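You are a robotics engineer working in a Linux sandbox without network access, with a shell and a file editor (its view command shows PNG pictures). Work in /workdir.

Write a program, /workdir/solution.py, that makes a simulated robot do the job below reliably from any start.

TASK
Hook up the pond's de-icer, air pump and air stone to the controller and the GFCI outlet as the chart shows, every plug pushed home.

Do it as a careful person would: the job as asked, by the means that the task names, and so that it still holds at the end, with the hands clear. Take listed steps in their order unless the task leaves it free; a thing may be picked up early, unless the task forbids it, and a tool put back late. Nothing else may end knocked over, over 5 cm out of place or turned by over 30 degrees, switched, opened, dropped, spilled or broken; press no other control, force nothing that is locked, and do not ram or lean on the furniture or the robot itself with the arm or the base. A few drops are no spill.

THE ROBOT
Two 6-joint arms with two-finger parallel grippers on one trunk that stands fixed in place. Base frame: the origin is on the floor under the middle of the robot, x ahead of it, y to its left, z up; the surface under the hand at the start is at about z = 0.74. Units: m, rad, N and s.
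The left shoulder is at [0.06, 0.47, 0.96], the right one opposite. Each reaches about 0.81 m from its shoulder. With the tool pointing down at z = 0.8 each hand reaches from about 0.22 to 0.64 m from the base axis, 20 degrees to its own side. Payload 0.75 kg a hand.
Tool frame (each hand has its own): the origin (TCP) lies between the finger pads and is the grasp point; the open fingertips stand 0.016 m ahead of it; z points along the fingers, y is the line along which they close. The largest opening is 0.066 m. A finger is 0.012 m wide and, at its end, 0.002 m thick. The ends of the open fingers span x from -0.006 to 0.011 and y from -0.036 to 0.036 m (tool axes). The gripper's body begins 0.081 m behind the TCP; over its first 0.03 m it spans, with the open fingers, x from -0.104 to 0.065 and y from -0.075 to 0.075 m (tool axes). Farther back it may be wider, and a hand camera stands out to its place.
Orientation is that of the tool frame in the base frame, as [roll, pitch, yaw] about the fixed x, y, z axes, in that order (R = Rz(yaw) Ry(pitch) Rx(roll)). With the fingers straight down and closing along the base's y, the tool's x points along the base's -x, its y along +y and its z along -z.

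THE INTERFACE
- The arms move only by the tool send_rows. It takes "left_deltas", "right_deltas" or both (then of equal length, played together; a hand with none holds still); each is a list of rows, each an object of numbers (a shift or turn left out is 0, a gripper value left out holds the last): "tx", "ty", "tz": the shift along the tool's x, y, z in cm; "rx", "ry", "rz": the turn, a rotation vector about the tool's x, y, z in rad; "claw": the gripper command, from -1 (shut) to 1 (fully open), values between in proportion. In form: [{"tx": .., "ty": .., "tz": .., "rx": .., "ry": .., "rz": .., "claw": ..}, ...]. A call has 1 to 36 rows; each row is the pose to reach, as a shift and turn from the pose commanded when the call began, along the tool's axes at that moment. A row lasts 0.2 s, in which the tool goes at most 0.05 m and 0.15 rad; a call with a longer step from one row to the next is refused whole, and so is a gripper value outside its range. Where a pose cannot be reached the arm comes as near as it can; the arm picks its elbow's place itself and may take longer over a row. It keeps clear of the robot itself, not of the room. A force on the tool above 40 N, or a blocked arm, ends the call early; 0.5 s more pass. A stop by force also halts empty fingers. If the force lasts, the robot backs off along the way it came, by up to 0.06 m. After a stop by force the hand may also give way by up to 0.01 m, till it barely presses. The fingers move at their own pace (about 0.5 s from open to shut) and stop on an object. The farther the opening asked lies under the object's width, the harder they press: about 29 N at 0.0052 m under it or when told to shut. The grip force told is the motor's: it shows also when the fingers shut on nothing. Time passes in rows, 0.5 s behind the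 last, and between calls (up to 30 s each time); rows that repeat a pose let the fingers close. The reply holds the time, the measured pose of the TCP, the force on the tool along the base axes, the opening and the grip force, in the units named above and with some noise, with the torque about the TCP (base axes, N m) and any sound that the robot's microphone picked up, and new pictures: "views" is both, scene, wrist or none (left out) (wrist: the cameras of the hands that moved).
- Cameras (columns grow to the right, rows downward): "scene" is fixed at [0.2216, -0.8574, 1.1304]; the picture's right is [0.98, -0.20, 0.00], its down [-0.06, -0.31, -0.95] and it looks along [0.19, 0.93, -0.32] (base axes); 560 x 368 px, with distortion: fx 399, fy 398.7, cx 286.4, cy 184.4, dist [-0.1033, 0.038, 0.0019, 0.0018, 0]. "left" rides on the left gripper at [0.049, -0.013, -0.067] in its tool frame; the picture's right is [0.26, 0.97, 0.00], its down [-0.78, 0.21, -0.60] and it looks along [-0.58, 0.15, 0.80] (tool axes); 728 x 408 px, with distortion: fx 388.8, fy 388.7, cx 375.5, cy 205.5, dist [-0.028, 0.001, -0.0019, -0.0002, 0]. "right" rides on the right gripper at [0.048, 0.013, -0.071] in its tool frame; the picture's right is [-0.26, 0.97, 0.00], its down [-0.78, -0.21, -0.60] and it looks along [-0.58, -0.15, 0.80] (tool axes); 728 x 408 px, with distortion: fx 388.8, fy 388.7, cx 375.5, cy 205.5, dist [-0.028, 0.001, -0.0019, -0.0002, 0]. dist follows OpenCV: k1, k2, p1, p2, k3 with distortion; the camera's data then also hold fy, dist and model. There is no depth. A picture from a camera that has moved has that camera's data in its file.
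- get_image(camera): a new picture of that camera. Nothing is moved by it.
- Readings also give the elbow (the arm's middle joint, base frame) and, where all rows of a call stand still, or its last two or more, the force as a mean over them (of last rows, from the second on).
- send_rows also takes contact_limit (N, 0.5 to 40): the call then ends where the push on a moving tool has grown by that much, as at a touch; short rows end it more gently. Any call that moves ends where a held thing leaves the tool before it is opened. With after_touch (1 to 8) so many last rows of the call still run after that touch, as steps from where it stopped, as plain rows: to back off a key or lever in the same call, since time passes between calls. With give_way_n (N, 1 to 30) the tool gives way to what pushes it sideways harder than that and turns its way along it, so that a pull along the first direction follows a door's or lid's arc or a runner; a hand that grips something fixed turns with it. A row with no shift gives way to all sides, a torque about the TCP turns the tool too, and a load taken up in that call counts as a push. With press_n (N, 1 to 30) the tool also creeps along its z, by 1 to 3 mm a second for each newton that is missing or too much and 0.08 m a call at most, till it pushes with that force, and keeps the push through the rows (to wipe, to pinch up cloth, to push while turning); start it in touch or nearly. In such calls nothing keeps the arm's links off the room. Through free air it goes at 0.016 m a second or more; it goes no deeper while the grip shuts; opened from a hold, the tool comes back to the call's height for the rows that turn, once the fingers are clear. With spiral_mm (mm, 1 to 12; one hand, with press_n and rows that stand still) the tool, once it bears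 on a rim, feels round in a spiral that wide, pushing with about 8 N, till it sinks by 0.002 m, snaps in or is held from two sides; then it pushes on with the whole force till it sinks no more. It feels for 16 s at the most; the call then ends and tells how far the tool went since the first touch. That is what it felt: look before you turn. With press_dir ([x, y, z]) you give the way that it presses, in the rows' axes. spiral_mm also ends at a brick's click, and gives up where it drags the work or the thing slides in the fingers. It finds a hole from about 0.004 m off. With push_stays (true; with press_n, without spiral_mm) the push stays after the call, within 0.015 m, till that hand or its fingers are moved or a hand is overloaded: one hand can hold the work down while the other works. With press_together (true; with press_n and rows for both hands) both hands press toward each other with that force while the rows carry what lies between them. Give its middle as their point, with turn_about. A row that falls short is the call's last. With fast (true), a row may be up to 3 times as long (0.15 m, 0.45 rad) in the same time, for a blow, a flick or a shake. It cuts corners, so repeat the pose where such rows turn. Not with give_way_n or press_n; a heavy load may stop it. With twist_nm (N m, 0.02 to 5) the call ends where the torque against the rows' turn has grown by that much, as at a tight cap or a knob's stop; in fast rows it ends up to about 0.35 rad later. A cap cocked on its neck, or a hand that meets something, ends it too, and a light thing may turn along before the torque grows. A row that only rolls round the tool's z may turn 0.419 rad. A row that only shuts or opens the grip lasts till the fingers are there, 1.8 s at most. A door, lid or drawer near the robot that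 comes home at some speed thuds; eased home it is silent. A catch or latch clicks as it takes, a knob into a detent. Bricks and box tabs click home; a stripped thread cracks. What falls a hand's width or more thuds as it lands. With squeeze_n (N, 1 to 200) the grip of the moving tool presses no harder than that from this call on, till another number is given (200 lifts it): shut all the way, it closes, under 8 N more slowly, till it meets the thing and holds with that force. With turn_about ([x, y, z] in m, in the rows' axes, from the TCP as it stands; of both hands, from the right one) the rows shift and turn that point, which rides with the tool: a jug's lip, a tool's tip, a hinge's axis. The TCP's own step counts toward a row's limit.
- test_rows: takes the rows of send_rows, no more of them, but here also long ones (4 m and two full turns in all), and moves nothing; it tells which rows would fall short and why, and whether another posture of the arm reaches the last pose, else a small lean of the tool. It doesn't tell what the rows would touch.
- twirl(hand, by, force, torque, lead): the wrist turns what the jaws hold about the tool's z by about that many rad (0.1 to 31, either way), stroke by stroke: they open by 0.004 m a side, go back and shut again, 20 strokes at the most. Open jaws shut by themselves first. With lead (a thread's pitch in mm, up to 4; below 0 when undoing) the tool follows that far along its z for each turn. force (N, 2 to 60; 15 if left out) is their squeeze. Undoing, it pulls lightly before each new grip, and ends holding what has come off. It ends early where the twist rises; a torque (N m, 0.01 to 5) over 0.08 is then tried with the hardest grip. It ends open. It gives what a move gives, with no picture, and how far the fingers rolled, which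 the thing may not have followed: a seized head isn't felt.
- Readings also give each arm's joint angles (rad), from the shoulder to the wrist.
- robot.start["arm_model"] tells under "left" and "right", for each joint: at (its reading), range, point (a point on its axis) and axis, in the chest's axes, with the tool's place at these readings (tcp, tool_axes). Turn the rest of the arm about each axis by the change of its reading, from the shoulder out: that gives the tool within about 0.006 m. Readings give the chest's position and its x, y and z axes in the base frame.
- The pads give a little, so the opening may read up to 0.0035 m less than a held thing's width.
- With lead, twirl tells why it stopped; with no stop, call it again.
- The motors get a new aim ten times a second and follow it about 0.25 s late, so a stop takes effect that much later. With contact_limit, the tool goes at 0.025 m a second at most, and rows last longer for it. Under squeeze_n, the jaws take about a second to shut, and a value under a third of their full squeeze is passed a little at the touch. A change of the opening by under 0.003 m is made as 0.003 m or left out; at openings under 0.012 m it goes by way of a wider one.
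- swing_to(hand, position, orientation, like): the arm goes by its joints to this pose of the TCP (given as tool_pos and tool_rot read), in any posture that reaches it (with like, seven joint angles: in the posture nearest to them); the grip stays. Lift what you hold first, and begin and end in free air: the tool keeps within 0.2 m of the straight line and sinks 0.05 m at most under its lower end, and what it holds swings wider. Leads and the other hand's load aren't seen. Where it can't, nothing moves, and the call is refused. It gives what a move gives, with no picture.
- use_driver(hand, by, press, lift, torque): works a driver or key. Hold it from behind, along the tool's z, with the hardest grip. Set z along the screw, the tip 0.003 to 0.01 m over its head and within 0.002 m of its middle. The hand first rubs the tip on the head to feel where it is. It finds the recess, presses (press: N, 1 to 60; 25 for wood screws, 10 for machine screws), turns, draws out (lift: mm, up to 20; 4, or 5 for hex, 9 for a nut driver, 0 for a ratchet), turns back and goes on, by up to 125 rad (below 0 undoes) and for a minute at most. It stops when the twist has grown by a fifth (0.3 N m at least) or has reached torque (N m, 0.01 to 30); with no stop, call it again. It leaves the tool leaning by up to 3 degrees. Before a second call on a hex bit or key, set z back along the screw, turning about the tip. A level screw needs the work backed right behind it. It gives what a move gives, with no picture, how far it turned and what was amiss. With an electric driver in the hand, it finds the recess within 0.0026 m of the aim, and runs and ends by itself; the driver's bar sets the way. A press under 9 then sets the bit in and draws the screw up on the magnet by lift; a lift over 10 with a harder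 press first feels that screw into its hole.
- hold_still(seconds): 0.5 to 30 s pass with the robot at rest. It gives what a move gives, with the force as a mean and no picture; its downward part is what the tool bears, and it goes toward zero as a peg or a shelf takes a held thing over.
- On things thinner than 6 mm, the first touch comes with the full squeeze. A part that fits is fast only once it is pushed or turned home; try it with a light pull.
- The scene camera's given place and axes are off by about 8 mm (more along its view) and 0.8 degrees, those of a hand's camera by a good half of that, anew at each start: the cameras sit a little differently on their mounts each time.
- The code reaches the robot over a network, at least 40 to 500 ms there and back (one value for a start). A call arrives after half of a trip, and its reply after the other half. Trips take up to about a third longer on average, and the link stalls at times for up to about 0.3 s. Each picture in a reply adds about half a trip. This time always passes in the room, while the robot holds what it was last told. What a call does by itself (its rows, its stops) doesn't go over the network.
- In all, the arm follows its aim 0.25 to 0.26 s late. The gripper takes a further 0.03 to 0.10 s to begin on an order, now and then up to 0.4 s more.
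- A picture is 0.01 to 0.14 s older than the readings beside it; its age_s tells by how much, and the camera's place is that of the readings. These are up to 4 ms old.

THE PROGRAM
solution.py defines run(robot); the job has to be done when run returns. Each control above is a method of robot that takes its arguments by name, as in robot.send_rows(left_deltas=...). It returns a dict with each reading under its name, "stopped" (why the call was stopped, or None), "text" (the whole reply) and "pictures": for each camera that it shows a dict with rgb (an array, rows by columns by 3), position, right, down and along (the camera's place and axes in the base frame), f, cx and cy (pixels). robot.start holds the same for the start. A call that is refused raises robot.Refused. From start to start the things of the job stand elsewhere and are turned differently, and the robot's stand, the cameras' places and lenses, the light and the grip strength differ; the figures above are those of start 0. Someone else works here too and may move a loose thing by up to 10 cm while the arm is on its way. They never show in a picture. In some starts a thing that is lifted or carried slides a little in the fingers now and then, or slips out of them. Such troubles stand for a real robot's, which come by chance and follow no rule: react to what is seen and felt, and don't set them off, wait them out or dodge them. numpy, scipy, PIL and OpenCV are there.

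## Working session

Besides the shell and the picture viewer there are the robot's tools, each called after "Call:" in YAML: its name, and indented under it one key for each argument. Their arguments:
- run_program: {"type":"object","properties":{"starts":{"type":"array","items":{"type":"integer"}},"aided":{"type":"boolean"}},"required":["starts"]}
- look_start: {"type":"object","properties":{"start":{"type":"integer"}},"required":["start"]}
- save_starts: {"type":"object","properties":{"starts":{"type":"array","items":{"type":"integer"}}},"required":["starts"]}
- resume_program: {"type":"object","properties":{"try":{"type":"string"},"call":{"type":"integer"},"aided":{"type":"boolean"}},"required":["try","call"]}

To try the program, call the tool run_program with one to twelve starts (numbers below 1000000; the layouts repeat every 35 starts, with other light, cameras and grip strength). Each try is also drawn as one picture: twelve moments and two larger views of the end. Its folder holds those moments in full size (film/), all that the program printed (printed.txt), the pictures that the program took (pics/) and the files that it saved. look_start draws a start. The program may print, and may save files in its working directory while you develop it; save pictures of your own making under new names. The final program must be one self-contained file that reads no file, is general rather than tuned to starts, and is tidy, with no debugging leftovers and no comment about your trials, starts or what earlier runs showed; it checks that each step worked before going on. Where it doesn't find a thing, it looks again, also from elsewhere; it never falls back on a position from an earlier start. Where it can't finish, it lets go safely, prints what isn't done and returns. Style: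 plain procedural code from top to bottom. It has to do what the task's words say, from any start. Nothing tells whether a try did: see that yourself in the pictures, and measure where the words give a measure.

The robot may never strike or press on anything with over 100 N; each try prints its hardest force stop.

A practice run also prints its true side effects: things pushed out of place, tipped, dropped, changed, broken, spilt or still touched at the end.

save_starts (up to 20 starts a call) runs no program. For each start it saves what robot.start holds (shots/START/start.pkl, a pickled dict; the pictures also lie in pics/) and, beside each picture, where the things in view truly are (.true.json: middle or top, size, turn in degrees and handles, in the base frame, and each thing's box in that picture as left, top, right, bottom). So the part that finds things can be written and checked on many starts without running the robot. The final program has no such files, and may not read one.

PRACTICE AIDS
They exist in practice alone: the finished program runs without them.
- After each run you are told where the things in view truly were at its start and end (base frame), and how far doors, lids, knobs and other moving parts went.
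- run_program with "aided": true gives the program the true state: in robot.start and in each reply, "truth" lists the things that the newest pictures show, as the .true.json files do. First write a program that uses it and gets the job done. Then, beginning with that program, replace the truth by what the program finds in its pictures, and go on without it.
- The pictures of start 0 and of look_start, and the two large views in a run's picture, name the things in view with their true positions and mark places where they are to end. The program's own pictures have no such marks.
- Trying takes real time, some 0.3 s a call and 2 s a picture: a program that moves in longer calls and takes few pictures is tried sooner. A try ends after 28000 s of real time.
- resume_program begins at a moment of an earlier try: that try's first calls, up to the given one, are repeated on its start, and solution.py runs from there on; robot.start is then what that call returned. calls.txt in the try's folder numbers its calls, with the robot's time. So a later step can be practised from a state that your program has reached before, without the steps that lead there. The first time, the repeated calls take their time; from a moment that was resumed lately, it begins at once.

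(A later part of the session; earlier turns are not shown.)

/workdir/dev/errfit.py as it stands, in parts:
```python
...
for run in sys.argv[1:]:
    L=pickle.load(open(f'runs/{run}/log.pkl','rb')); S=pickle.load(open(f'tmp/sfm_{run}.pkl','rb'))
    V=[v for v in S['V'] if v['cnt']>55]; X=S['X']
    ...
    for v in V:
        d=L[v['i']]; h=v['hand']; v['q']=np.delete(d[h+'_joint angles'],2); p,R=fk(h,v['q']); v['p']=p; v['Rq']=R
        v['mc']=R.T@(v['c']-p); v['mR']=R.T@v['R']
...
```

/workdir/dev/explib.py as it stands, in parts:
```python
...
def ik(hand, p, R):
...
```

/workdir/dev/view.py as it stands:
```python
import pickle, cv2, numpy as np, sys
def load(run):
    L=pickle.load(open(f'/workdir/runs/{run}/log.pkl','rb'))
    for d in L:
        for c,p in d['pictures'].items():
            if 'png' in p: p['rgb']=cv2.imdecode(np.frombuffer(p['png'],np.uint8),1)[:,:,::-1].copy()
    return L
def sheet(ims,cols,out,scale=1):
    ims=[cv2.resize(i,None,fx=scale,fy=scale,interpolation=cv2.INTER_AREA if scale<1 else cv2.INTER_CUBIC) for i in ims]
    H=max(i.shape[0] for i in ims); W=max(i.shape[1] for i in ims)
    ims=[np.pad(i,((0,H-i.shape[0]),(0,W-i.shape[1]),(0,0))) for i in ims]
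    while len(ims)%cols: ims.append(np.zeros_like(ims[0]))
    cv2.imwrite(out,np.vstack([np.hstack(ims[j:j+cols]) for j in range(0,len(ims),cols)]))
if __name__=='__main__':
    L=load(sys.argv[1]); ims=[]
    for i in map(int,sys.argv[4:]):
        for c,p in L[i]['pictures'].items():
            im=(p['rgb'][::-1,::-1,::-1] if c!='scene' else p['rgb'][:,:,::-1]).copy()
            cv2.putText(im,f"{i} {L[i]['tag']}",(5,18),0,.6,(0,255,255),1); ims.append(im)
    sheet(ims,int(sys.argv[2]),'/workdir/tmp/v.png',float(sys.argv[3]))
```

View /workdir/tmp/a.png

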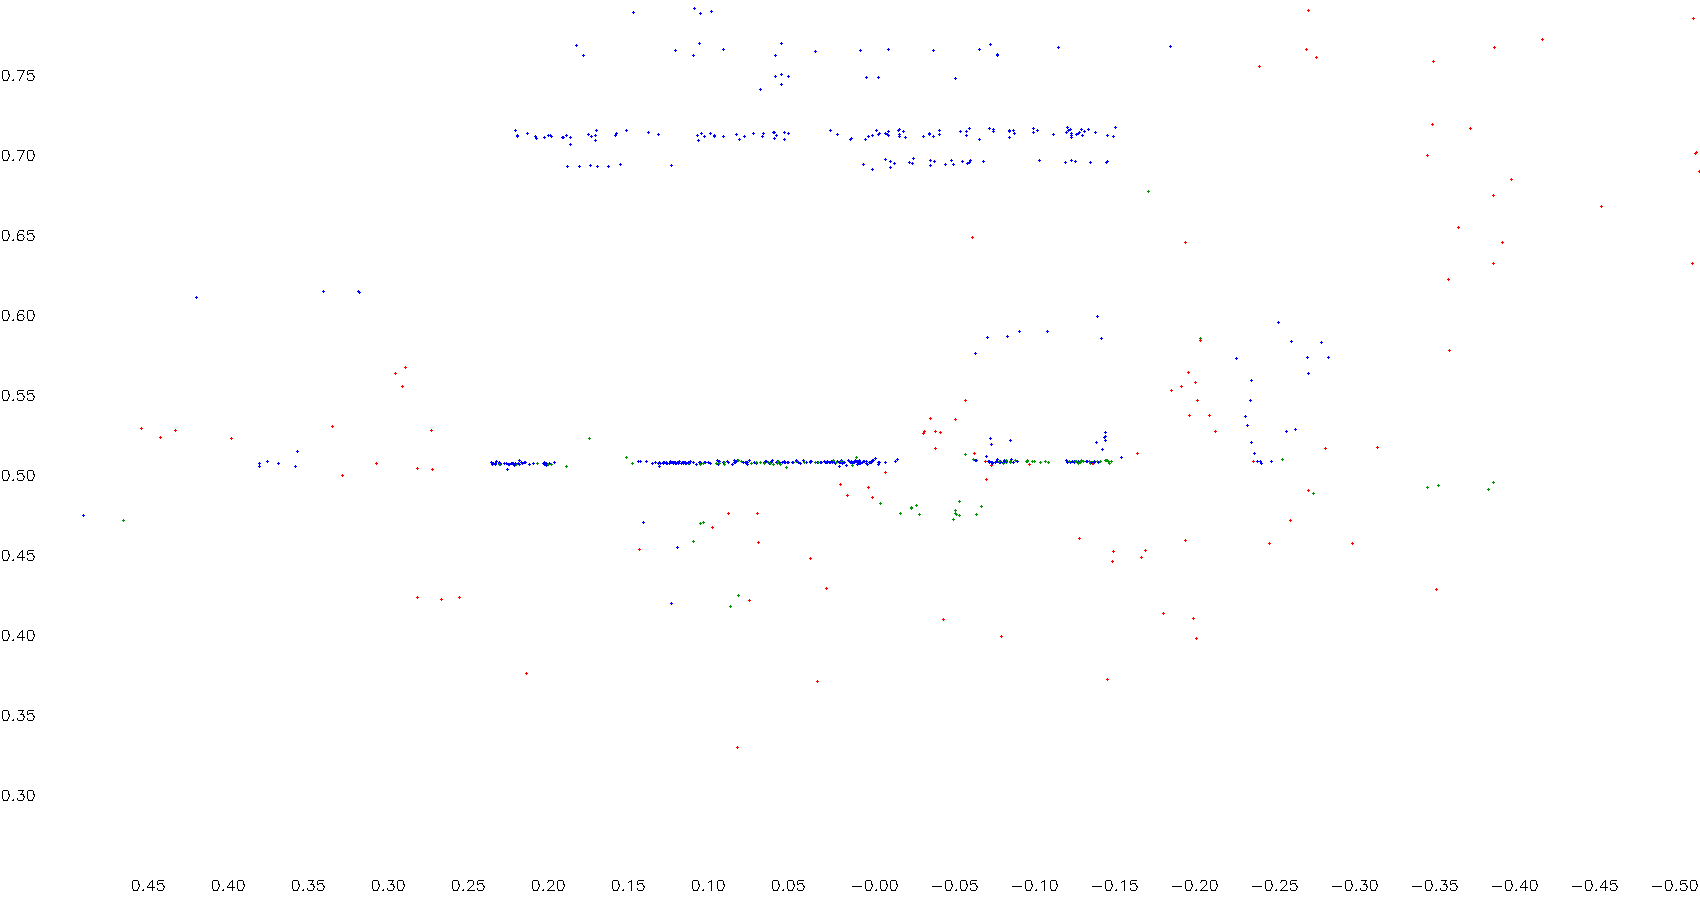

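```bash
cd /workdir; cat > dev/rect.py <<'E'
import sys; sys.path.insert(0,'/workdir/dev')
from view import *
from scipy.spatial.transform import Rotation as Rot
def views(run):
    L=load(run); S=pickle.load(open(f'/workdir/tmp/sfm_{run}.pkl','rb')); x=S['gauge']; G=Rot.from_rotvec(x[:3]).as_matrix()
    g=lambda X:(1+x[6])*(X-[.5,0,.8])@G.T+[.5,0,.8]+x[3:6]
    V=[dict(i=v['i'],hand=v['hand'],c=g(v['ct']),R=G@v['Rt'],p=L[v['i']]['pictures'][v['hand']],d=L[v['i']],cnt=v['cnt']) for v in S['V']]
    for h in ('left','right'):
        st=np.array([cv2.cvtColor(v['p']['rgb'],cv2.COLOR_RGB2GRAY) for v in V if v['hand']==h])
        m=cv2.dilate((np.percentile(st,80,axis=0)<95).astype(np.uint8),np.ones((7,7)))
        for v in V:
            if v['hand']==h: v['free']=1-m
    return V,g(S['X'])
def proj(v,P):
    p=v['p']; Y=(P-v['c'])@v['R']; x=Y[...,0]/Y[...,2]; y=Y[...,1]/Y[...,2]; r=x*x+y*y; k=p['dist']; f=1+k[0]*r+k[1]*r*r
    u=p['f']*(x*f+2*k[2]*x*y+k[3]*(r+2*x*x))+p['cx']; w=p['fy']*(y*f+k[2]*(r+2*y*y)+2*k[3]*x*y)+p['cy']
    bad=(Y[...,2]<.01)|(r>2.5)
    return np.where(bad,-9,u).astype(np.float32),np.where(bad,-9,w).astype(np.float32)
def mosaic(V,P,n,pw=6):
    acc=np.zeros(P.shape); ws=np.zeros(P.shape[:2])+1e-30
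    for v in V:
        if v['cnt']<30: continue
        u,w=proj(v,P); im=cv2.remap(v['p']['rgb'],u,w,cv2.INTER_CUBIC); m=cv2.remap(v['free'],u,w,cv2.INTER_NEAREST)
        d=v['c']-P; r=np.linalg.norm(d,axis=2); wt=m*(np.maximum(d@n,0)/r/r*.1)**pw
        acc+=im*wt[...,None]; ws+=wt
    return (acc/ws[...,None]).astype(np.uint8)[:,:,::-1].copy()
def plane(X):
    rng=np.random.default_rng(0); best=0; X=X[(X[:,0]<.62)&(X[:,2]>.755)]
    for _ in range(3000):
        a,b,c=X[rng.choice(len(X),3,False)]; n=np.cross(b-a,c-a); n/=np.linalg.norm(n)+1e-12
        if abs(n[0])<.9: continue
        k=abs((X-a)@n)<.001
        if k.sum()>best: best=k.sum(); T=X[k]
    n=np.linalg.svd(T-T.mean(0))[2][2]; n*=-np.sign(n[0]); return T.mean(0),n,T,X
if __name__=='__main__':
    ims=[]
    for run in ('004_start0','004_start12'):
        V,X=views(run); o,n,T,X=plane(X); print(run,o,n,len(T),len(X))
        r=np.cross([0,0,1],n); r/=np.linalg.norm(r); up=np.cross(n,r)
        s,t=np.meshgrid(np.arange(-.38,.38,.0004),np.arange(.07,-.06,-.0004))
        ims.append(mosaic(V,o+s[...,None]*r+t[...,None]*up,n))
        e=(X-o)@n; sc=(X-o)@r
        for a in np.arange(-.4,.4,.05):
            k=(sc>a)&(sc<a+.05)&(abs(e)<.02)
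            if k.sum()>2: print('  %.2f %d %.1f'%(a,k.sum(),np.median(e[k])*1e3),end=';')
        print()
    cv2.imwrite('/workdir/tmp/a.png',np.vstack(ims))
E
OMP_NUM_THREADS=1 python3 dev/rect.py
```

```text
004_start0 [0.51091689 0.05334972 0.80909324] [-0.99991554 -0.00413531  0.01232099] 294 359
  -0.35 4 -0.7;  -0.20 39 0.1;  -0.15 19 0.2;  -0.10 42 0.0;  -0.05 54 0.0;  -0.00 61 0.0;  0.05 45 -0.1;  0.10 23 -0.0;  0.15 20 0.1;  0.20 14 -1.3;  0.30 9 -0.0;
004_start12 [ 0.50972544 -0.0488995   0.81339732] [-0.99990062  0.01221692 -0.00703544] 260 342
  -0.20 20 0.1;  -0.15 40 0.1;  -0.10 39 -0.0;  -0.05 50 -0.1;  -0.00 36 0.0;  0.05 41 -0.1;  0.10 15 -0.4;  0.15 28 0.2;  0.20 16 0.1;  0.30 5 -1.7;
```

View /workdir/tmp/a.png

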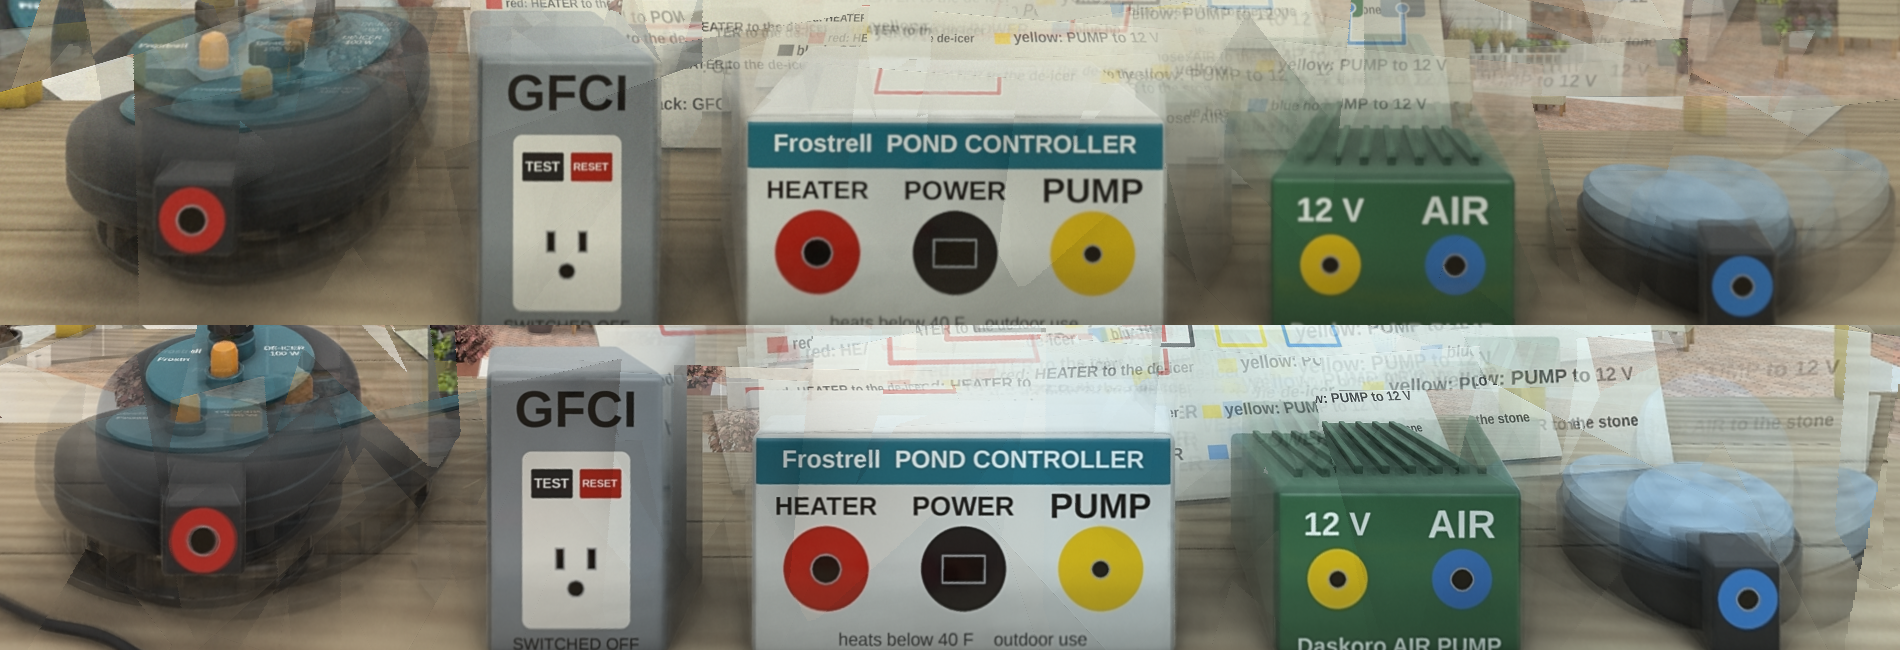

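```bash
cd /workdir
cat > tmp/fz.py <<'E'
import sys; sys.path.insert(0,'dev')
from view import *
ims=[]
for run,idx in (('004_start0',(2,4,49)),('004_start12',(2,49,53))):
    L=load(run)
    for i in idx:
        for c,p in L[i]['pictures'].items():
            im=p['rgb'][::-1,::-1,::-1][130:350,170:540]
            im=(255*(im/255.)**0.55).astype(np.uint8)
            ims.append(im); print(run,i,c,L[i][c+'_grip_width'])
sheet(ims,2,'tmp/v.png',2.2)
E
python3 tmp/fz.py
```

```text
004_start0 2 left 0.066
004_start0 4 left 0.033
004_start0 49 right 0.066
004_start12 2 left 0.0659
004_start12 49 right 0.0659
004_start12 53 right 0.013
```

View /workdir/tmp/v.png

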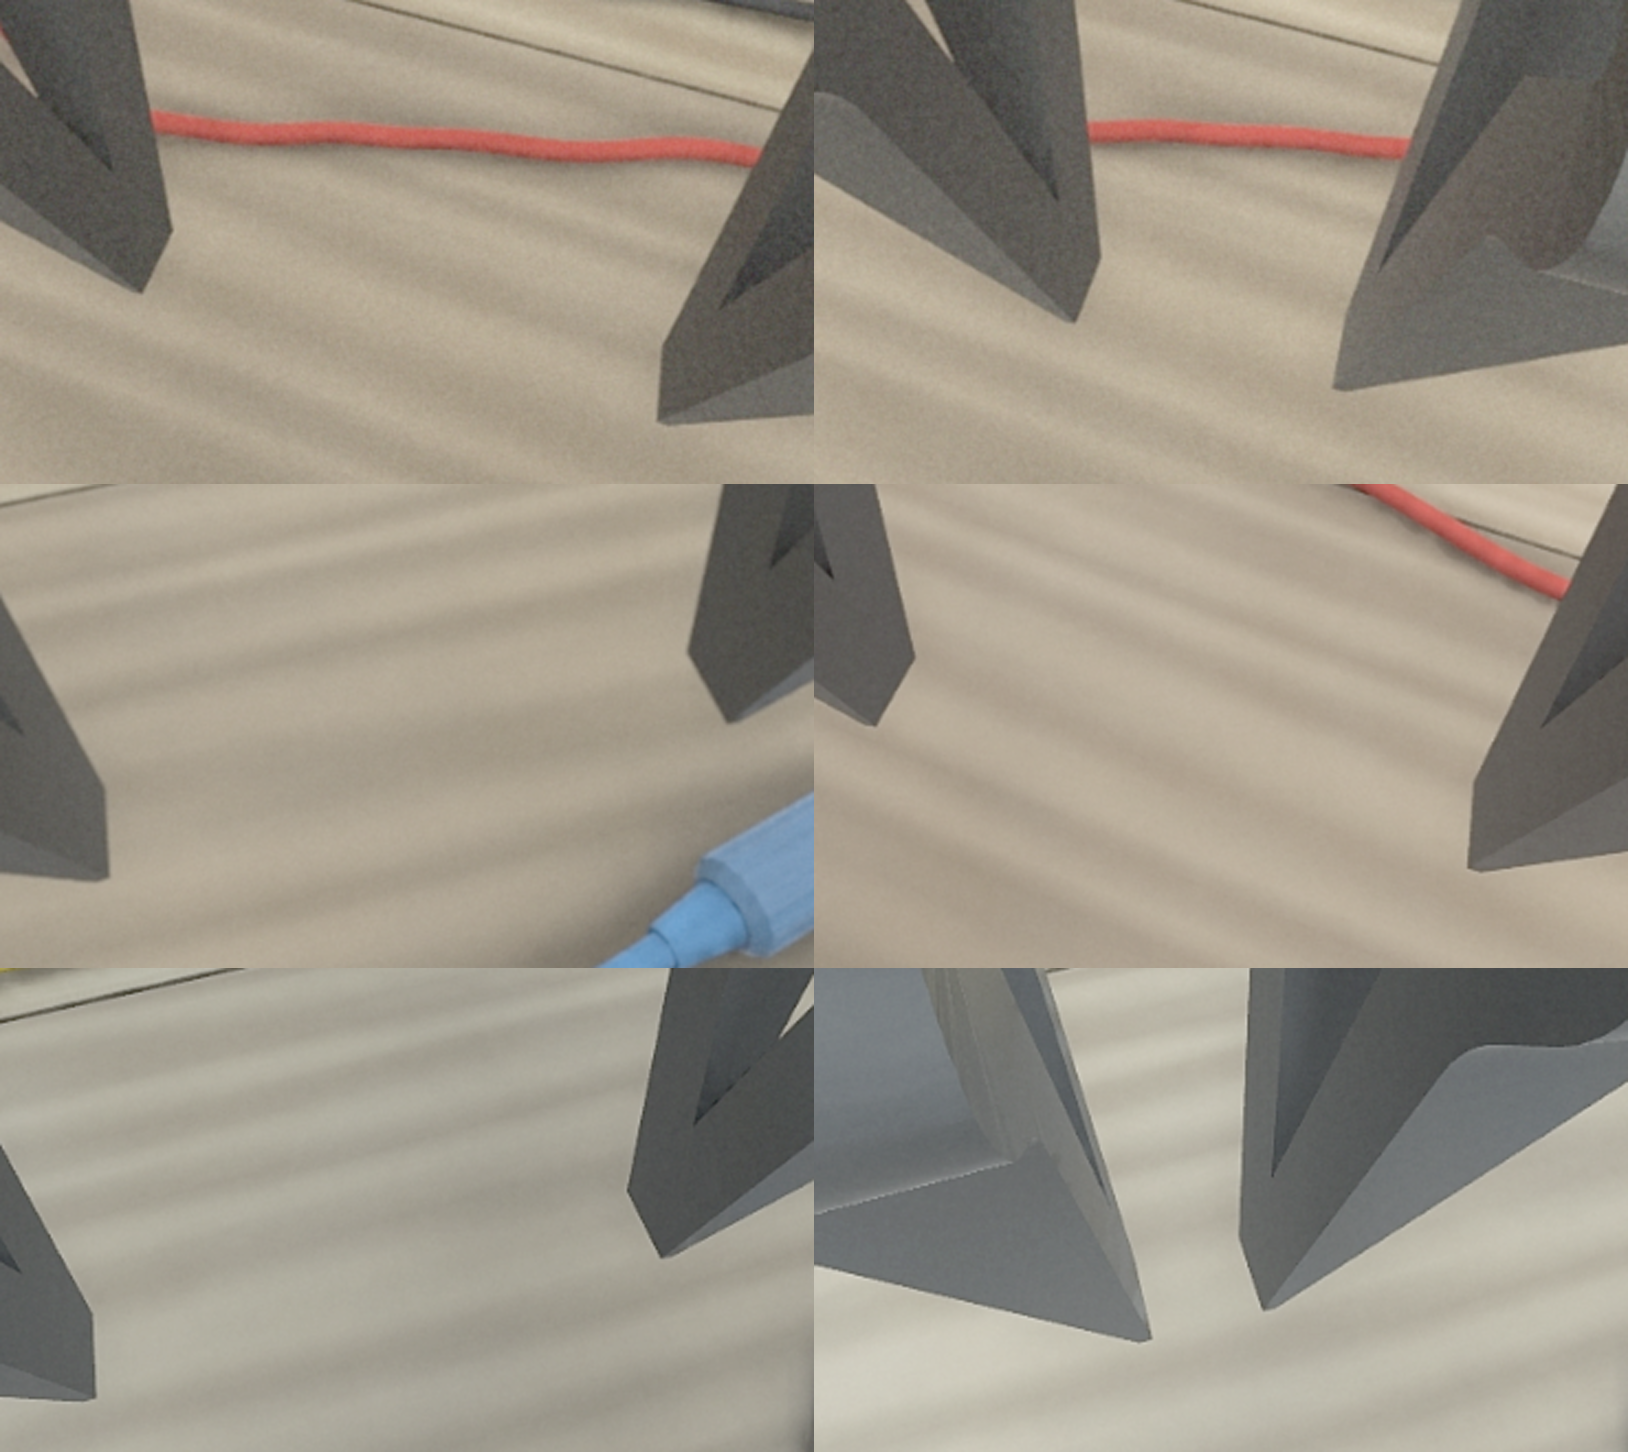

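```bash
cd /workdir; cat > dev/fingerfit.py <<'E'
import sys; sys.path.insert(0,'/workdir/dev')
from view import *
from scipy.spatial.transform import Rotation as Rot
from scipy.optimize import least_squares
from scipy.ndimage import map_coordinates
np.set_printoptions(precision=2,suppress=True,linewidth=150)
def pix(p,Y):
    x=Y[...,0]/Y[...,2]; y=Y[...,1]/Y[...,2]; r=x*x+y*y; k=p['dist']; f=1+k[0]*r+k[1]*r*r
    return np.stack([p['f']*(x*f+2*k[2]*x*y+k[3]*(r+2*x*x))+p['cx'],p['fy']*(y*f+k[2]*(r+2*y*y)+2*k[3]*x*y)+p['cy']],-1)
def outline(m,w,s):
    xf,xk,zt,sf,t,sk,sy,y0=m
    y=w/2+y0
    F=np.array([xf,s*y,zt]); K=np.array([xk,s*y,zt]); K2=K+[0,s*t,0]
    A=F+.03*np.array([-sf,0,-1]); C=K2+.02*np.array([sk,s*sy,-1])
    P=[];Q=[]
    for a,b,n in ((A,F,14),(F,K,6),(K2,C,14)):
        u=np.linspace(.15,.85,n)[:,None]; P.append(a+u*(b-a)); Q.append(a+(u+.01)*(b-a))
    return np.vstack(P),np.vstack(Q)
cams=[]
for run,h,idx in (('004_start0','left',range(2,6)),('004_start0','right',range(49,53)),('004_start12','left',range(2,6)),('004_start12','right',range(49,53))):
    L=load(run); cams.append([(L[i]['pictures'][h],L[i][h+'_grip_width'],L[i],h) for i in idx])
for i in range(1,20):
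    s=pickle.load(open(f'shots/{i}/start.pkl','rb'))
    for h in ('left','right'): cams.append([(s['pictures'][h],s[h+'_grip_width'],s,h)])
nom=[]
for c in cams:
    p,w,d,h=c[0]; Q=Rot.from_euler('xyz',d[h+'_tool_rot']).as_matrix()
    nom.append((Q.T@(p['position']-d[h+'_tool_pos']),Q.T@np.column_stack([p['right'],p['down'],p['along']])))
def cam(k,x,P): return (P-nom[k][0]-x[:3])@(Rot.from_rotvec(x[3:]).as_matrix()@nom[k][1])
m=np.array([-.005,.007,.016,.15,.0015,.2,.4,0]); X=np.zeros((len(cams),6))
G=[[cv2.GaussianBlur(np.log(cv2.cvtColor(p['rgb'],cv2.COLOR_RGB2GRAY)+10.),(0,0),.7) for p,w,d,h in c] for c in cams]
def geom(k,x,j,m):
    p,w,d,h=cams[k][j]; U=[];N=[]
    for s in (-1,1):
        P,Q=outline(m,w,s); u=pix(p,cam(k,x,P)); t=pix(p,cam(k,x,Q))-u; t/=np.linalg.norm(t,axis=1,keepdims=True)
        U.append(u); N.append(np.c_[t[:,1],-t[:,0]]*-s)
    return np.vstack(U),np.vstack(N)
def samp(g,u): return map_coordinates(g,[u[...,1],u[...,0]],order=1,mode='nearest')
def coarse(k):
    best=-1e9
    for dz in np.arange(-.012,.0121,.003):
        x=np.r_[nom[k][1][:,2]*dz,0,0,0]; u,n=geom(k,x,0,m)
        sh=np.stack(np.meshgrid(np.arange(-60,61,2.),np.arange(-60,61,2.)),-1).reshape(-1,1,2)
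        sc=np.clip(samp(G[k][0],u+3*n+sh)-samp(G[k][0],u-3*n+sh),-.5,.5).mean(1)
        if sc.max()>best: best=sc.max(); b=sh[sc.argmax(),0]; X[k]=x; X[k,:3]-=nom[k][1][:,:2]@b*(.096-dz)/389
    return best
def step(ks,reach):
    global m
    obs=[]
    for k in ks:
        for j in range(len(cams[k])):
            u,n=geom(k,X[k],j,m); o=np.arange(-reach,reach+.01,.25)
            pr=samp(G[k][j],u[:,None]+o[:,None]*n[:,None]); pr=np.exp(pr); dv=(pr[:,6:]-pr[:,:-6]); b=dv.argmax(1); w=np.maximum(dv-.6*dv.max(1,keepdims=True),0)*(abs(np.arange(dv.shape[1])-b[:,None])<8)
            e=(w*o[3:-3]).sum(1)/(w.sum(1)+1e-9); obs.append((k,j,u+e[:,None]*n,n,dv.max(1)>12))
    def res(z):
        mm=np.r_[z[:2],.016,z[3:8]]; x=dict(zip(ks,z[8:].reshape(-1,6)))
        return np.concatenate([(((geom(k,x[k],j,mm)[0]-t)*n).sum(1))[ok] for k,j,t,n,ok in obs]+[(z[8:].reshape(-1,6)*np.r_[[.3/.004]*3,[.3/.006]*3]).ravel(),[(z[0]+z[1]-.002)*1e4,z[2]-.016]])
    r=least_squares(res,np.r_[m,X[ks].ravel()],loss='cauchy',f_scale=max(.5,reach/5),x_scale=np.r_[[1e-3]*3,.1,1e-3,.1,.1,1e-3,[1e-3]*6*len(ks)],max_nfev=8)
    m=r.x[:8]; X[ks]=r.x[8:].reshape(-1,6); print(reach,np.median(abs(r.fun)),m*1e3)
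for k in range(4): print(coarse(k))
for reach in (14,10,6,4,3): step([0,1,2,3],reach)
print(X[:4]*[1e3,1e3,1e3,57,57,57])
sc=[coarse(k) for k in range(4,len(cams))]; print(np.array(sc))
T=np.array([n[0] for n in nom])+X[:,:3]; T[1::2,1]*=-1; print('true mount mean',T.mean(0)*1e3,'sd',T.std(0)*1e3, 'given mean',np.mean([abs(n[0]) for n in nom],0)*1e3)
ims=[]
for k in range(4):
    p=cams[k][2][0]; im=cv2.resize(p['rgb'][:,:,::-1],None,fx=2,fy=2)
    for u in geom(k,X[k],2,m)[0]: cv2.circle(im,tuple(np.round(u*2+.5).astype(int)),1,(0,255,255),-1)
    ims.append(im[100:600,400:1100])
sheet(ims,2,'tmp/v.png')
E
OMP_NUM_THREADS=1 python3 dev/fingerfit.py
```

```text
0.06032747091157962
0.06433619144932465
0.05326829428487199
0.06530405734419761
14 1.5620844295501835 [ -12.05    8.5    16.   -124.79   -1.73  -85.82  301.92    2.53]
10 1.2882205427489197 [ -12.34   10.77   16.    -83.05   -3.32 -292.49  259.56    3.73]
6 0.7399735735470745 [ -12.54   11.99   16.    -77.12   -3.55 -298.96  105.76    4.04]
4 0.18181257224545172 [ -11.9    13.65   16.    -66.71   -3.75 -345.64   95.65    3.92]
3 0.1572279009283926 [ -12.09   14.31   16.    -64.48   -3.74 -349.43   94.98    3.91]
[[ -4.03 -12.69   3.33   0.02  -0.06  -0.02]
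 [-20.59   7.88  -1.78   0.04   0.03   0.  ]
 [ 15.44  -3.82   6.86   0.05   0.01  -0.  ]
 [-12.81   0.26   4.98   0.02  -0.01   0.01]]
[0.16 0.19 0.25 0.2  0.2  0.22 0.22 0.19 0.17 0.21 0.16 0.21 0.22 0.18 0.19 0.2  0.17 0.19 0.13 0.17 0.18 0.19 0.22 0.22 0.17 0.19 0.17 0.2  0.15
 0.2  0.26 0.18 0.19 0.27 0.19 0.18 0.19 0.16]
true mount mean [ 58.96 -14.74 -67.77] sd [9.   5.33 6.18] given mean [48.1  12.73 70.75]
```

```bash
cd /workdir; sed -i 's/-t\[:,0\]\]\*-s)/-t[:,0]]*s)/' dev/fingerfit.py; OMP_NUM_THREADS=1 python3 dev/fingerfit.py
```

```text
0.4251147773506497
0.4748849098256509
0.459271632199885
0.47895001979068835
14 0.3977462687012324 [ -4.45   6.4   16.   154.96   0.22 205.61 421.39   0.65]
10 0.2924552359454573 [ -4.46   6.46  16.   125.3   -0.06 240.46 311.32   0.75]
6 0.24118695961017814 [ -4.44   6.44  16.   119.01   0.11 240.7  328.21   0.67]
4 0.24005604851406942 [ -4.44   6.44  16.   117.71   0.17 238.02 331.73   0.66]
3 0.24153619220662914 [ -4.44   6.44  16.   119.22   0.21 236.11 335.18   0.66]
[[  0.62   1.89 -18.88   1.18  -0.19   0.46]
 [ -4.41  -1.57   3.14  -2.22   0.26  -0.53]
 [ -2.31  -0.55   0.97   1.79  -0.11   0.9 ]
 [ -1.13  -5.21  -7.23  -0.69  -0.3   -0.45]]
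[0.43 0.48 0.39 0.47 0.43 0.38 0.39 0.47 0.38 0.46 0.43 0.35 0.48 0.45 0.46 0.4  0.41 0.43 0.47 0.44 0.33 0.46 0.44 0.45 0.42 0.44 0.41 0.46 0.4
 0.46 0.47 0.41 0.45 0.42 0.49 0.42 0.42 0.48]
true mount mean [ 46.29 -11.75 -73.75] sd [4.01 3.07 4.88] given mean [48.1  12.73 70.75]
```

View /workdir/tmp/v.png

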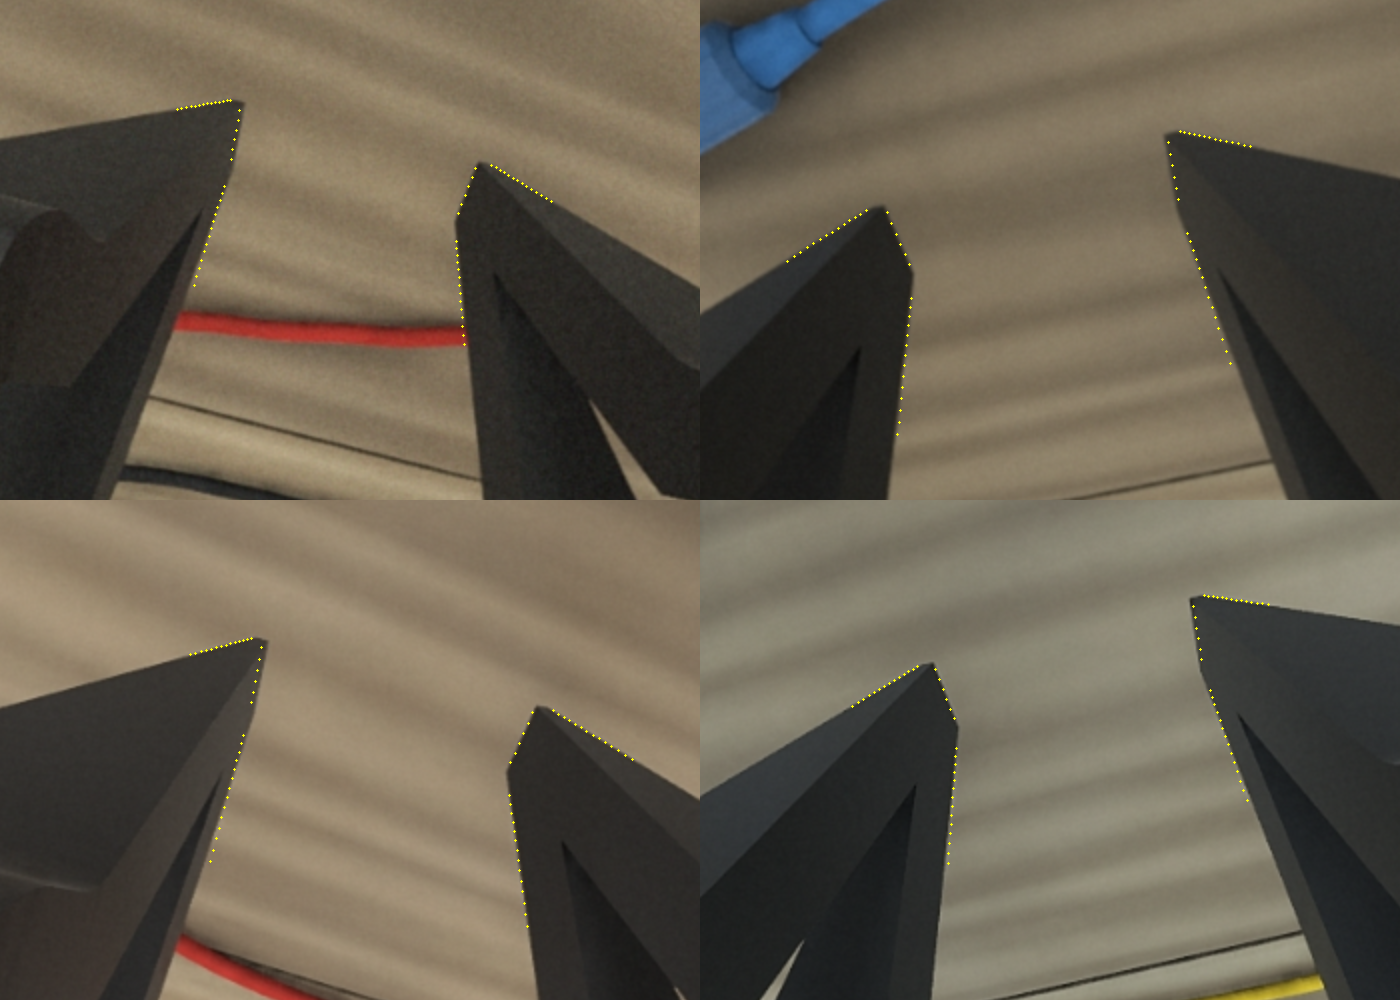

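```bash
cd /workdir; python3 - <<'E'
s=open('dev/fingerfit.py').read()
s=s.replace("""    xf,xk,zt,sf,t,sk,sy,y0=m
    y=w/2+y0""","""    xf,xk,zt,sf,t,sk,sy,y0,sA,yk=m[:10] if s<0 else m[10:20]
    y=w/2+y0""")
s=s.replace("K=np.array([xk,s*y,zt])","K=np.array([xk,s*(y+yk),zt])").replace("np.array([-sf,0,-1])","np.array([-sf,s*sA,-1])")
s=s.replace("m=np.array([-.005,.007,.016,.15,.0015,.2,.4,0])","m=np.array([-.0045,.0065,.016,.12,.001,.23,.33,0.0005,0,0]*2)")
s=s.replace("mm=np.r_[z[:2],.016,z[3:8]]; x=dict(zip(ks,z[8:]","mm=z[:20]; x=dict(zip(ks,z[20:]").replace("(z[8:].reshape","(z[20:].reshape").replace("[(z[0]+z[1]-.002)*1e4,z[2]-.016]","[(z[0]+z[1]+z[10]+z[11]-.004)*1e4,(z[2]+z[12]-.032)*1e4,(z[7]-z[17])*1e4,(z[2]-z[12])*1e3]")
s=s.replace("x_scale=np.r_[[1e-3]*3,.1,1e-3,.1,.1,1e-3,[1e-3]*6*len(ks)],max_nfev=8","x_scale='jac',max_nfev=15").replace("m=r.x[:8]; X[ks]=r.x[8:]","m=r.x[:20]; X[ks]=r.x[20:]").replace("np.median(abs(r.fun)),m*1e3)","np.median(abs(r.fun)),'\\n',m.reshape(2,10)*1e3)")
s=s.replace("for reach in (14,10,6,4,3)","for reach in (8,4,3)")
open('dev/fingerfit2.py','w').write(s)
E
OMP_NUM_THREADS=1 python3 dev/fingerfit2.py
```

```text
0.416533283742201
0.5
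0.5
0.48685141524943665
8 0.09569952943186699 
 [[ -3.85   5.91  16.06 309.05   1.87 210.76 409.83  -0.21  78.24   0.1 ]
 [ -3.82   6.    15.95 308.13   1.92 209.17 411.    -0.21  78.6    0.09]]
4 0.08564916016713847 
 [[ -3.93   5.88  16.   358.04   1.98 200.24 432.28  -0.19  97.61   0.08]
 [ -3.88   5.93  16.   360.77   1.98 200.37 432.4   -0.19 101.42   0.1 ]]
3 0.08210172937709635 
 [[ -3.92   5.87  15.99 361.13   2.02 200.3  430.67  -0.19  98.34   0.07]
 [ -3.89   5.94  16.01 363.41   1.97 199.52 434.01  -0.19 102.53   0.1 ]]
[[ -1.28  -1.24 -15.78  -0.36   0.11  -0.14]
 [ -6.07   1.48   6.4   -0.33   0.46   0.1 ]
 [ -3.8   -3.57   4.26   0.    -0.03   0.24]
 [ -2.85  -2.21  -4.03   0.96  -0.08   0.08]]
[0.47 0.49 0.38 0.49 0.42 0.4  0.41 0.5  0.42 0.47 0.42 0.4  0.49 0.47 0.47 0.46 0.44 0.48 0.48 0.49 0.35 0.49 0.41 0.49 0.43 0.44 0.46 0.46 0.45
 0.46 0.5  0.43 0.45 0.46 0.5  0.5  0.44 0.49]
true mount mean [ 45.1  -12.14 -71.49] sd [4.06 2.94 4.89] given mean [48.1  12.73 70.75]
```

```bash
cd /workdir
cat > tmp/col.py <<'E'
import pickle,json,cv2,numpy as np
np.set_printoptions(precision=2,suppress=True,linewidth=170)
for i in range(0,20):
    s=pickle.load(open(f'shots/{i}/start.pkl','rb'))
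    for h in ('left','right'):
        p=s['pictures'][h]; im=cv2.GaussianBlur(p['rgb'].astype(np.float32),(0,0),1)
        w=np.median(im[10:90,150:580].reshape(-1,3),0)
        l=np.log((im+4)/(w+4)); a=l[...,0]-l[...,1]; b=l[...,2]-l[...,1]; g=l[...,1]
        o=f'{i:2d} {h[0]} wood {w} '
        seen=set()
        for t in json.load(open(f'shots/{i}/pics/000_{h}.true.json'))['things']:
            if 'plug' not in t['name'] or t['name'] in seen: continue
            x0,y0,x1,y1=t['box']; sl=np.s_[max(y0-15,0):y1+15,max(x0-15,0):x1+15]
            n=t['name'].split()[0]
            m={'red':a>.5,'yellow':b<-.4,'blue':(b>.45)&(a<-.35),'black':g<-.6}[n][sl]
            m=cv2.erode(m.astype(np.uint8),np.ones((7,7)))>0
            if m.sum()>30 and n!='black':
                seen.add(t['name']); o+=f' {n} {np.array([np.median(z[sl][m]) for z in (a,b,g)])}'
        if i%2==0 or h=='left': print(o)
E
python3 tmp/col.py
```

```text
Traceback (most recent call last):
  File "/workdir/tmp/col.py", line 13, in <module>
    x0,y0,x1,y1=t['box']; sl=np.s_[max(y0-15,0):y1+15,max(x0-15,0):x1+15]
                ~^^^^^^^
KeyError: 'box'
```

```bash
cd /workdir; sed -i "s/if 'plug' not in t\['name'\] or/if 'box' not in t or 'plug' not in t['name'] or/" tmp/col.py; python3 tmp/col.py
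```

```text
 0 l wood [131.   112.71  89.28]  red [ 0.67  0.1  -0.57] yellow [ 0.01 -0.7   0.3 ]
 0 r wood [132.53 119.66  97.5 ]  red [ 0.72  0.1  -0.65] blue [-0.51  0.52 -0.12] yellow [ 0.04 -0.68  0.25]
 1 l wood [144.2  140.83 122.46]  red [ 0.66  0.11 -0.57] yellow [ 0.03 -0.63  0.3 ]
 2 l wood [116.57 106.93  95.01]  red [ 0.68  0.1  -0.54] yellow [ 0.04 -0.77  0.29]
 2 r wood [116.94 105.44  92.57]  red [ 0.69  0.08 -0.56] blue [-0.51  0.5  -0.06] yellow [ 0.04 -0.65  0.25]
 3 l wood [160.43 138.42 106.97]  yellow [ 0.03 -0.66  0.27]
 4 l wood [142.74 130.32 115.3 ]  red [ 0.67  0.1  -0.56] yellow [ 0.04 -0.69  0.28]
 4 r wood [147.87 139.91 124.  ]  blue [-0.53  0.49 -0.07] yellow [ 0.05 -0.66  0.21]
 5 l wood [118.46  97.62  80.89]  red [ 0.64  0.1  -0.71] yellow [ 0.02 -0.71  0.28]
 6 l wood [158.58 140.77 111.85]  red [ 0.67  0.11 -0.6 ]
 6 r wood [156.19 138.02 112.49]  red [ 0.7   0.1  -0.62] blue [-0.49  0.48 -0.04] yellow [ 0.04 -0.65  0.32]
 7 l wood [152.45 129.61 104.97]  red [ 0.67  0.1  -0.51] yellow [ 0.02 -0.66  0.29]
 8 l wood [171.82 143.73 112.95]  red [ 0.67  0.1  -0.58] yellow [ 0.03 -0.65  0.25]
 8 r wood [145.5  125.1  100.89]  blue [-0.52  0.51 -0.07] yellow [ 0.03 -0.65  0.26]
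 9 l wood [167.71 148.41 123.65]  red [ 0.65  0.11 -0.51]
10 l wood [157.57 144.66 128.49] 
10 r wood [126.87 115.38 101.3 ]  blue [-0.51  0.5  -0.07] yellow [ 0.05 -0.68  0.21]
11 l wood [151.2  143.01 122.09]  yellow [ 0.05 -0.69  0.31]
12 l wood [149.85 133.34 108.77]  yellow [ 0.05 -0.69  0.27]
12 r wood [152.03 146.44 125.17]  red [ 0.71  0.12 -0.64] blue [-0.51  0.51 -0.1 ] yellow [ 0.05 -0.65  0.25]
13 l wood [138.56 117.88  93.8 ]  red [ 0.71  0.1  -0.68]
14 l wood [129.78 115.9   95.58]  red [ 0.67  0.1  -0.56] yellow [ 0.03 -0.74  0.31]
14 r wood [113.5  100.22  81.85]  red [ 0.71  0.11 -0.65] yellow [ 0.04 -0.71  0.26]
15 l wood [166.24 144.89 116.52] 
16 l wood [142.02 127.41 104.89]  red [ 0.69  0.12 -0.7 ] yellow [ 0.04 -0.63  0.28]
16 r wood [137.77 131.92 113.08]  red [ 0.68  0.12 -0.66] blue [-0.5   0.52 -0.11] yellow [ 0.04 -0.66  0.17]
17 l wood [145.97 133.59 111.34]  red [ 0.68  0.11 -0.56] yellow [ 0.03 -0.67  0.3 ]
18 l wood [162.29 138.88 113.62]  red [ 0.65  0.12 -0.56] yellow [ 0.04 -0.68  0.28]
18 r wood [144.67 127.71 106.15]  blue [-0.5   0.49 -0.01] yellow [ 0.04 -0.67  0.28]
19 l wood [112.57  93.62  73.68]  red [ 0.68  0.1  -0.57] blue [-0.52  0.52 -0.1 ] yellow [ 0.02 -0.68  0.28]
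```

```bash
cd /workdir
cat > tmp/fr.py <<'E'
import sys; sys.path.insert(0,'dev')
from explib import *
np.set_printoptions(precision=1,suppress=True,linewidth=170)
for run in ('004_start0','004_start12'):
    L=pickle.load(open(f'runs/{run}/log.pkl','rb'))
    for h in ('left','right'):
        E=[];S=[];Q=[]; prev=None
        for d in L:
            if d.get('hand')!=h: continue
            p,R=d['cmd']; qc=ik(h,p,R)
            if prev is not None and d['tag'][0]=='r':
                w=Rot.from_matrix(prev[1].T@R).as_rotvec(); qb=ik(h,p+.15*(prev[0]-p),prev[1]@Rot.from_rotvec(w*.85).as_matrix())
                E.append((qc-np.delete(d[h+'_joint angles'],2))*1e3); S.append(qc-qb); Q.append(qc)
            prev=(p,R)
        E=np.array(E);S=np.array(S);Q=np.array(Q)
        print(run,h)
        for j in range(6):
            a=E[S[:,j]>.01,j]; b=E[S[:,j]<-.01,j]
            print('  j',j,'+',np.percentile(a,[5,25,50,75,95]),'-',np.percentile(b,[5,25,50,75,95]))
        if h=='right' and run=='004_start0':
            for j in (1,2):
                k=np.argsort(Q[:,1]); print([(round(Q[i,1],2),round(S[i,j],2),round(E[i,j])) for i in k if abs(S[i,j])>.01].__repr__().replace('np.float64',''))
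E
python3 tmp/fr.py
```

```text
004_start0 left
  j 0 + [-4.7 -3.1 -1.4  0.5  3.5] - [-11.7  -5.9  -1.1   0.8   6.3]
  j 1 + [-6.9  3.3  6.6  9.9 17.7] - [-23.  -16.6 -14.5 -12.   -4.4]
  j 2 + [-1.2  5.8 10.9 13.5 21.8] - [-35.1 -11.8  -8.9  -1.7  15.3]
  j 3 + [-9.  -4.7  1.4  7.3 11.2] - [-14.5  -7.8  -5.3  -1.9   3.5]
  j 4 + [-8.4 -2.2  2.9  6.6 21.7] - [-17.1 -11.2  -4.7   3.5   9.4]
  j 5 + [-8.2 -1.8  5.8 12.2 18.2] - [-7.4 -4.  -1.3  1.   8.7]
004_start0 right
  j 0 + [-3.3 -0.8  2.3  4.4  7.8] - [-8.9 -4.8 -1.3  1.   4.1]
  j 1 + [-6.3  6.3  8.4 10.4 13.9] - [-23.4 -20.2 -15.5  -8.   -4.4]
  j 2 + [ 0.9  7.6 10.8 13.2 14.9] - [-25.8 -12.8  -9.4  -6.8  -2.7]
  j 3 + [-16.4  -6.7   0.8   4.5   6.2] - [-19.5 -16.4 -10.2  -4.8  -0.9]
  j 4 + [-0.5  2.2  6.1 10.6 15. ] - [-11.7  -9.2  -8.4  -5.3  -1.2]
  j 5 + [-0.9  3.2  7.3 14.3 22.8] - [-11.7  -6.4  -0.6   3.5  13.7]
[((-0.17), (-0.09), -6), ((-0.06), (-0.01), -3), ((-0.05), (0.06), 7), ((0.01), (0.02), 10), ((0.1), (-0.06), -6), ((0.15), (0.02), -6), ((0.16), (0.03), 12), ((0.16), (0.04), 8), ((0.18), (-0.06), -16), ((0.23), (-0.02), -21), ((0.26), (-0.02), -14), ((0.27), (0.02), 8), ((0.34), (-0.03), -20), ((0.35), (-0.05), -9), ((0.35), (0.05), 8), ((0.41), (0.09), 13), ((0.41), (0.01), 14), ((0.42), (0.1), 12), ((0.43), (-0.02), -20), ((0.45), (0.02), 4), ((0.48), (-0.06), -15), ((0.49), (0.04), 10), ((0.49), (0.03), 6), ((0.54), (0.01), 10), ((0.57), (0.06), 8), ((0.57), (-0.01), -24), ((0.59), (0.02), 7), ((0.6), (-0.03), -23), ((0.63), (0.03), 6), ((0.7), (0.05), 16), ((0.81), (0.08), 9), ((0.92), (0.17), -11), ((0.96), (0.09), 3)]
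[((-0.18), (-0.02), -13), ((-0.17), (0.06), 6), ((-0.06), (0.05), -6), ((-0.05), (-0.13), -14), ((0.01), (-0.03), -23), ((0.1), (0.1), 10), ((0.13), (-0.02), -8), ((0.15), (0.01), 8), ((0.16), (-0.05), -27), ((0.16), (-0.04), -9), ((0.18), (0.06), 12), ((0.23), (0.02), 14), ((0.26), (0.04), 13), ((0.27), (-0.04), -2), ((0.33), (-0.03), -6), ((0.34), (0.07), 12), ((0.35), (0.11), 8), ((0.35), (-0.08), -11), ((0.41), (-0.07), -7), ((0.41), (-0.02), -7), ((0.42), (-0.11), -9), ((0.43), (0.05), 16), ((0.45), (-0.04), -7), ((0.47), (-0.03), -11), ((0.48), (0.09), 7), ((0.49), (-0.05), -9), ((0.49), (-0.06), -8), ((0.5), (0.01), 5), ((0.54), (-0.02), -11), ((0.57), (-0.11), -13), ((0.57), (0.03), 13), ((0.6), (0.07), 14), ((0.63), (-0.05), -9), ((0.7), (-0.13), -25), ((0.81), (-0.17), -26), ((0.92), (-0.33), 28), ((0.96), (-0.16), -6)]
004_start12 left
  j 0 + [-3.5 -1.9 -0.8  0.6  2.1] - [-7.8 -3.2 -1.7  1.1  9. ]
  j 1 + [-0.5  5.9  9.  12.3 14.8] - [-24.  -17.9 -10.6  -5.7  -1.6]
  j 2 + [ 3.4  5.8  8.6 12.3 14.6] - [-15.1 -11.   -9.2  -4.4   8.5]
  j 3 + [-13.3  -7.5  -1.4   1.8   5.6] - [-26.1 -11.2  -3.5  -0.9   2.2]
  j 4 + [-9.8 -2.6  2.2  5.6  9.6] - [-23.4  -9.7  -5.4   1.5   5.4]
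  j 5 + [-8.2 -1.8  5.5 11.5 22. ] - [-8.5 -4.5 -2.5  7.4 15.1]
004_start12 right
  j 0 + [-5.3 -0.2  2.2  2.8  4.2] - [-7.5 -6.1 -4.2 -1.4  0.2]
  j 1 + [-3.7  3.   6.1  8.4 12.9] - [-28.4 -19.6 -16.3 -13.9  -6.5]
  j 2 + [ 2.7  7.2 10.4 14.  14.9] - [-13.4  -9.9  -6.8  -3.1   5.3]
  j 3 + [-1.4  3.   6.5 11.2 15.3] - [-12.7  -4.2  -1.3   1.8   5. ]
  j 4 + [-7.1 -1.9  2.2  4.3  6.9] - [-15.7 -12.3  -9.8  -7.2  -7.1]
  j 5 + [-3.8  0.1  2.4  4.  12.7] - [-10.7  -8.   -4.   -2.2   4. ]
```

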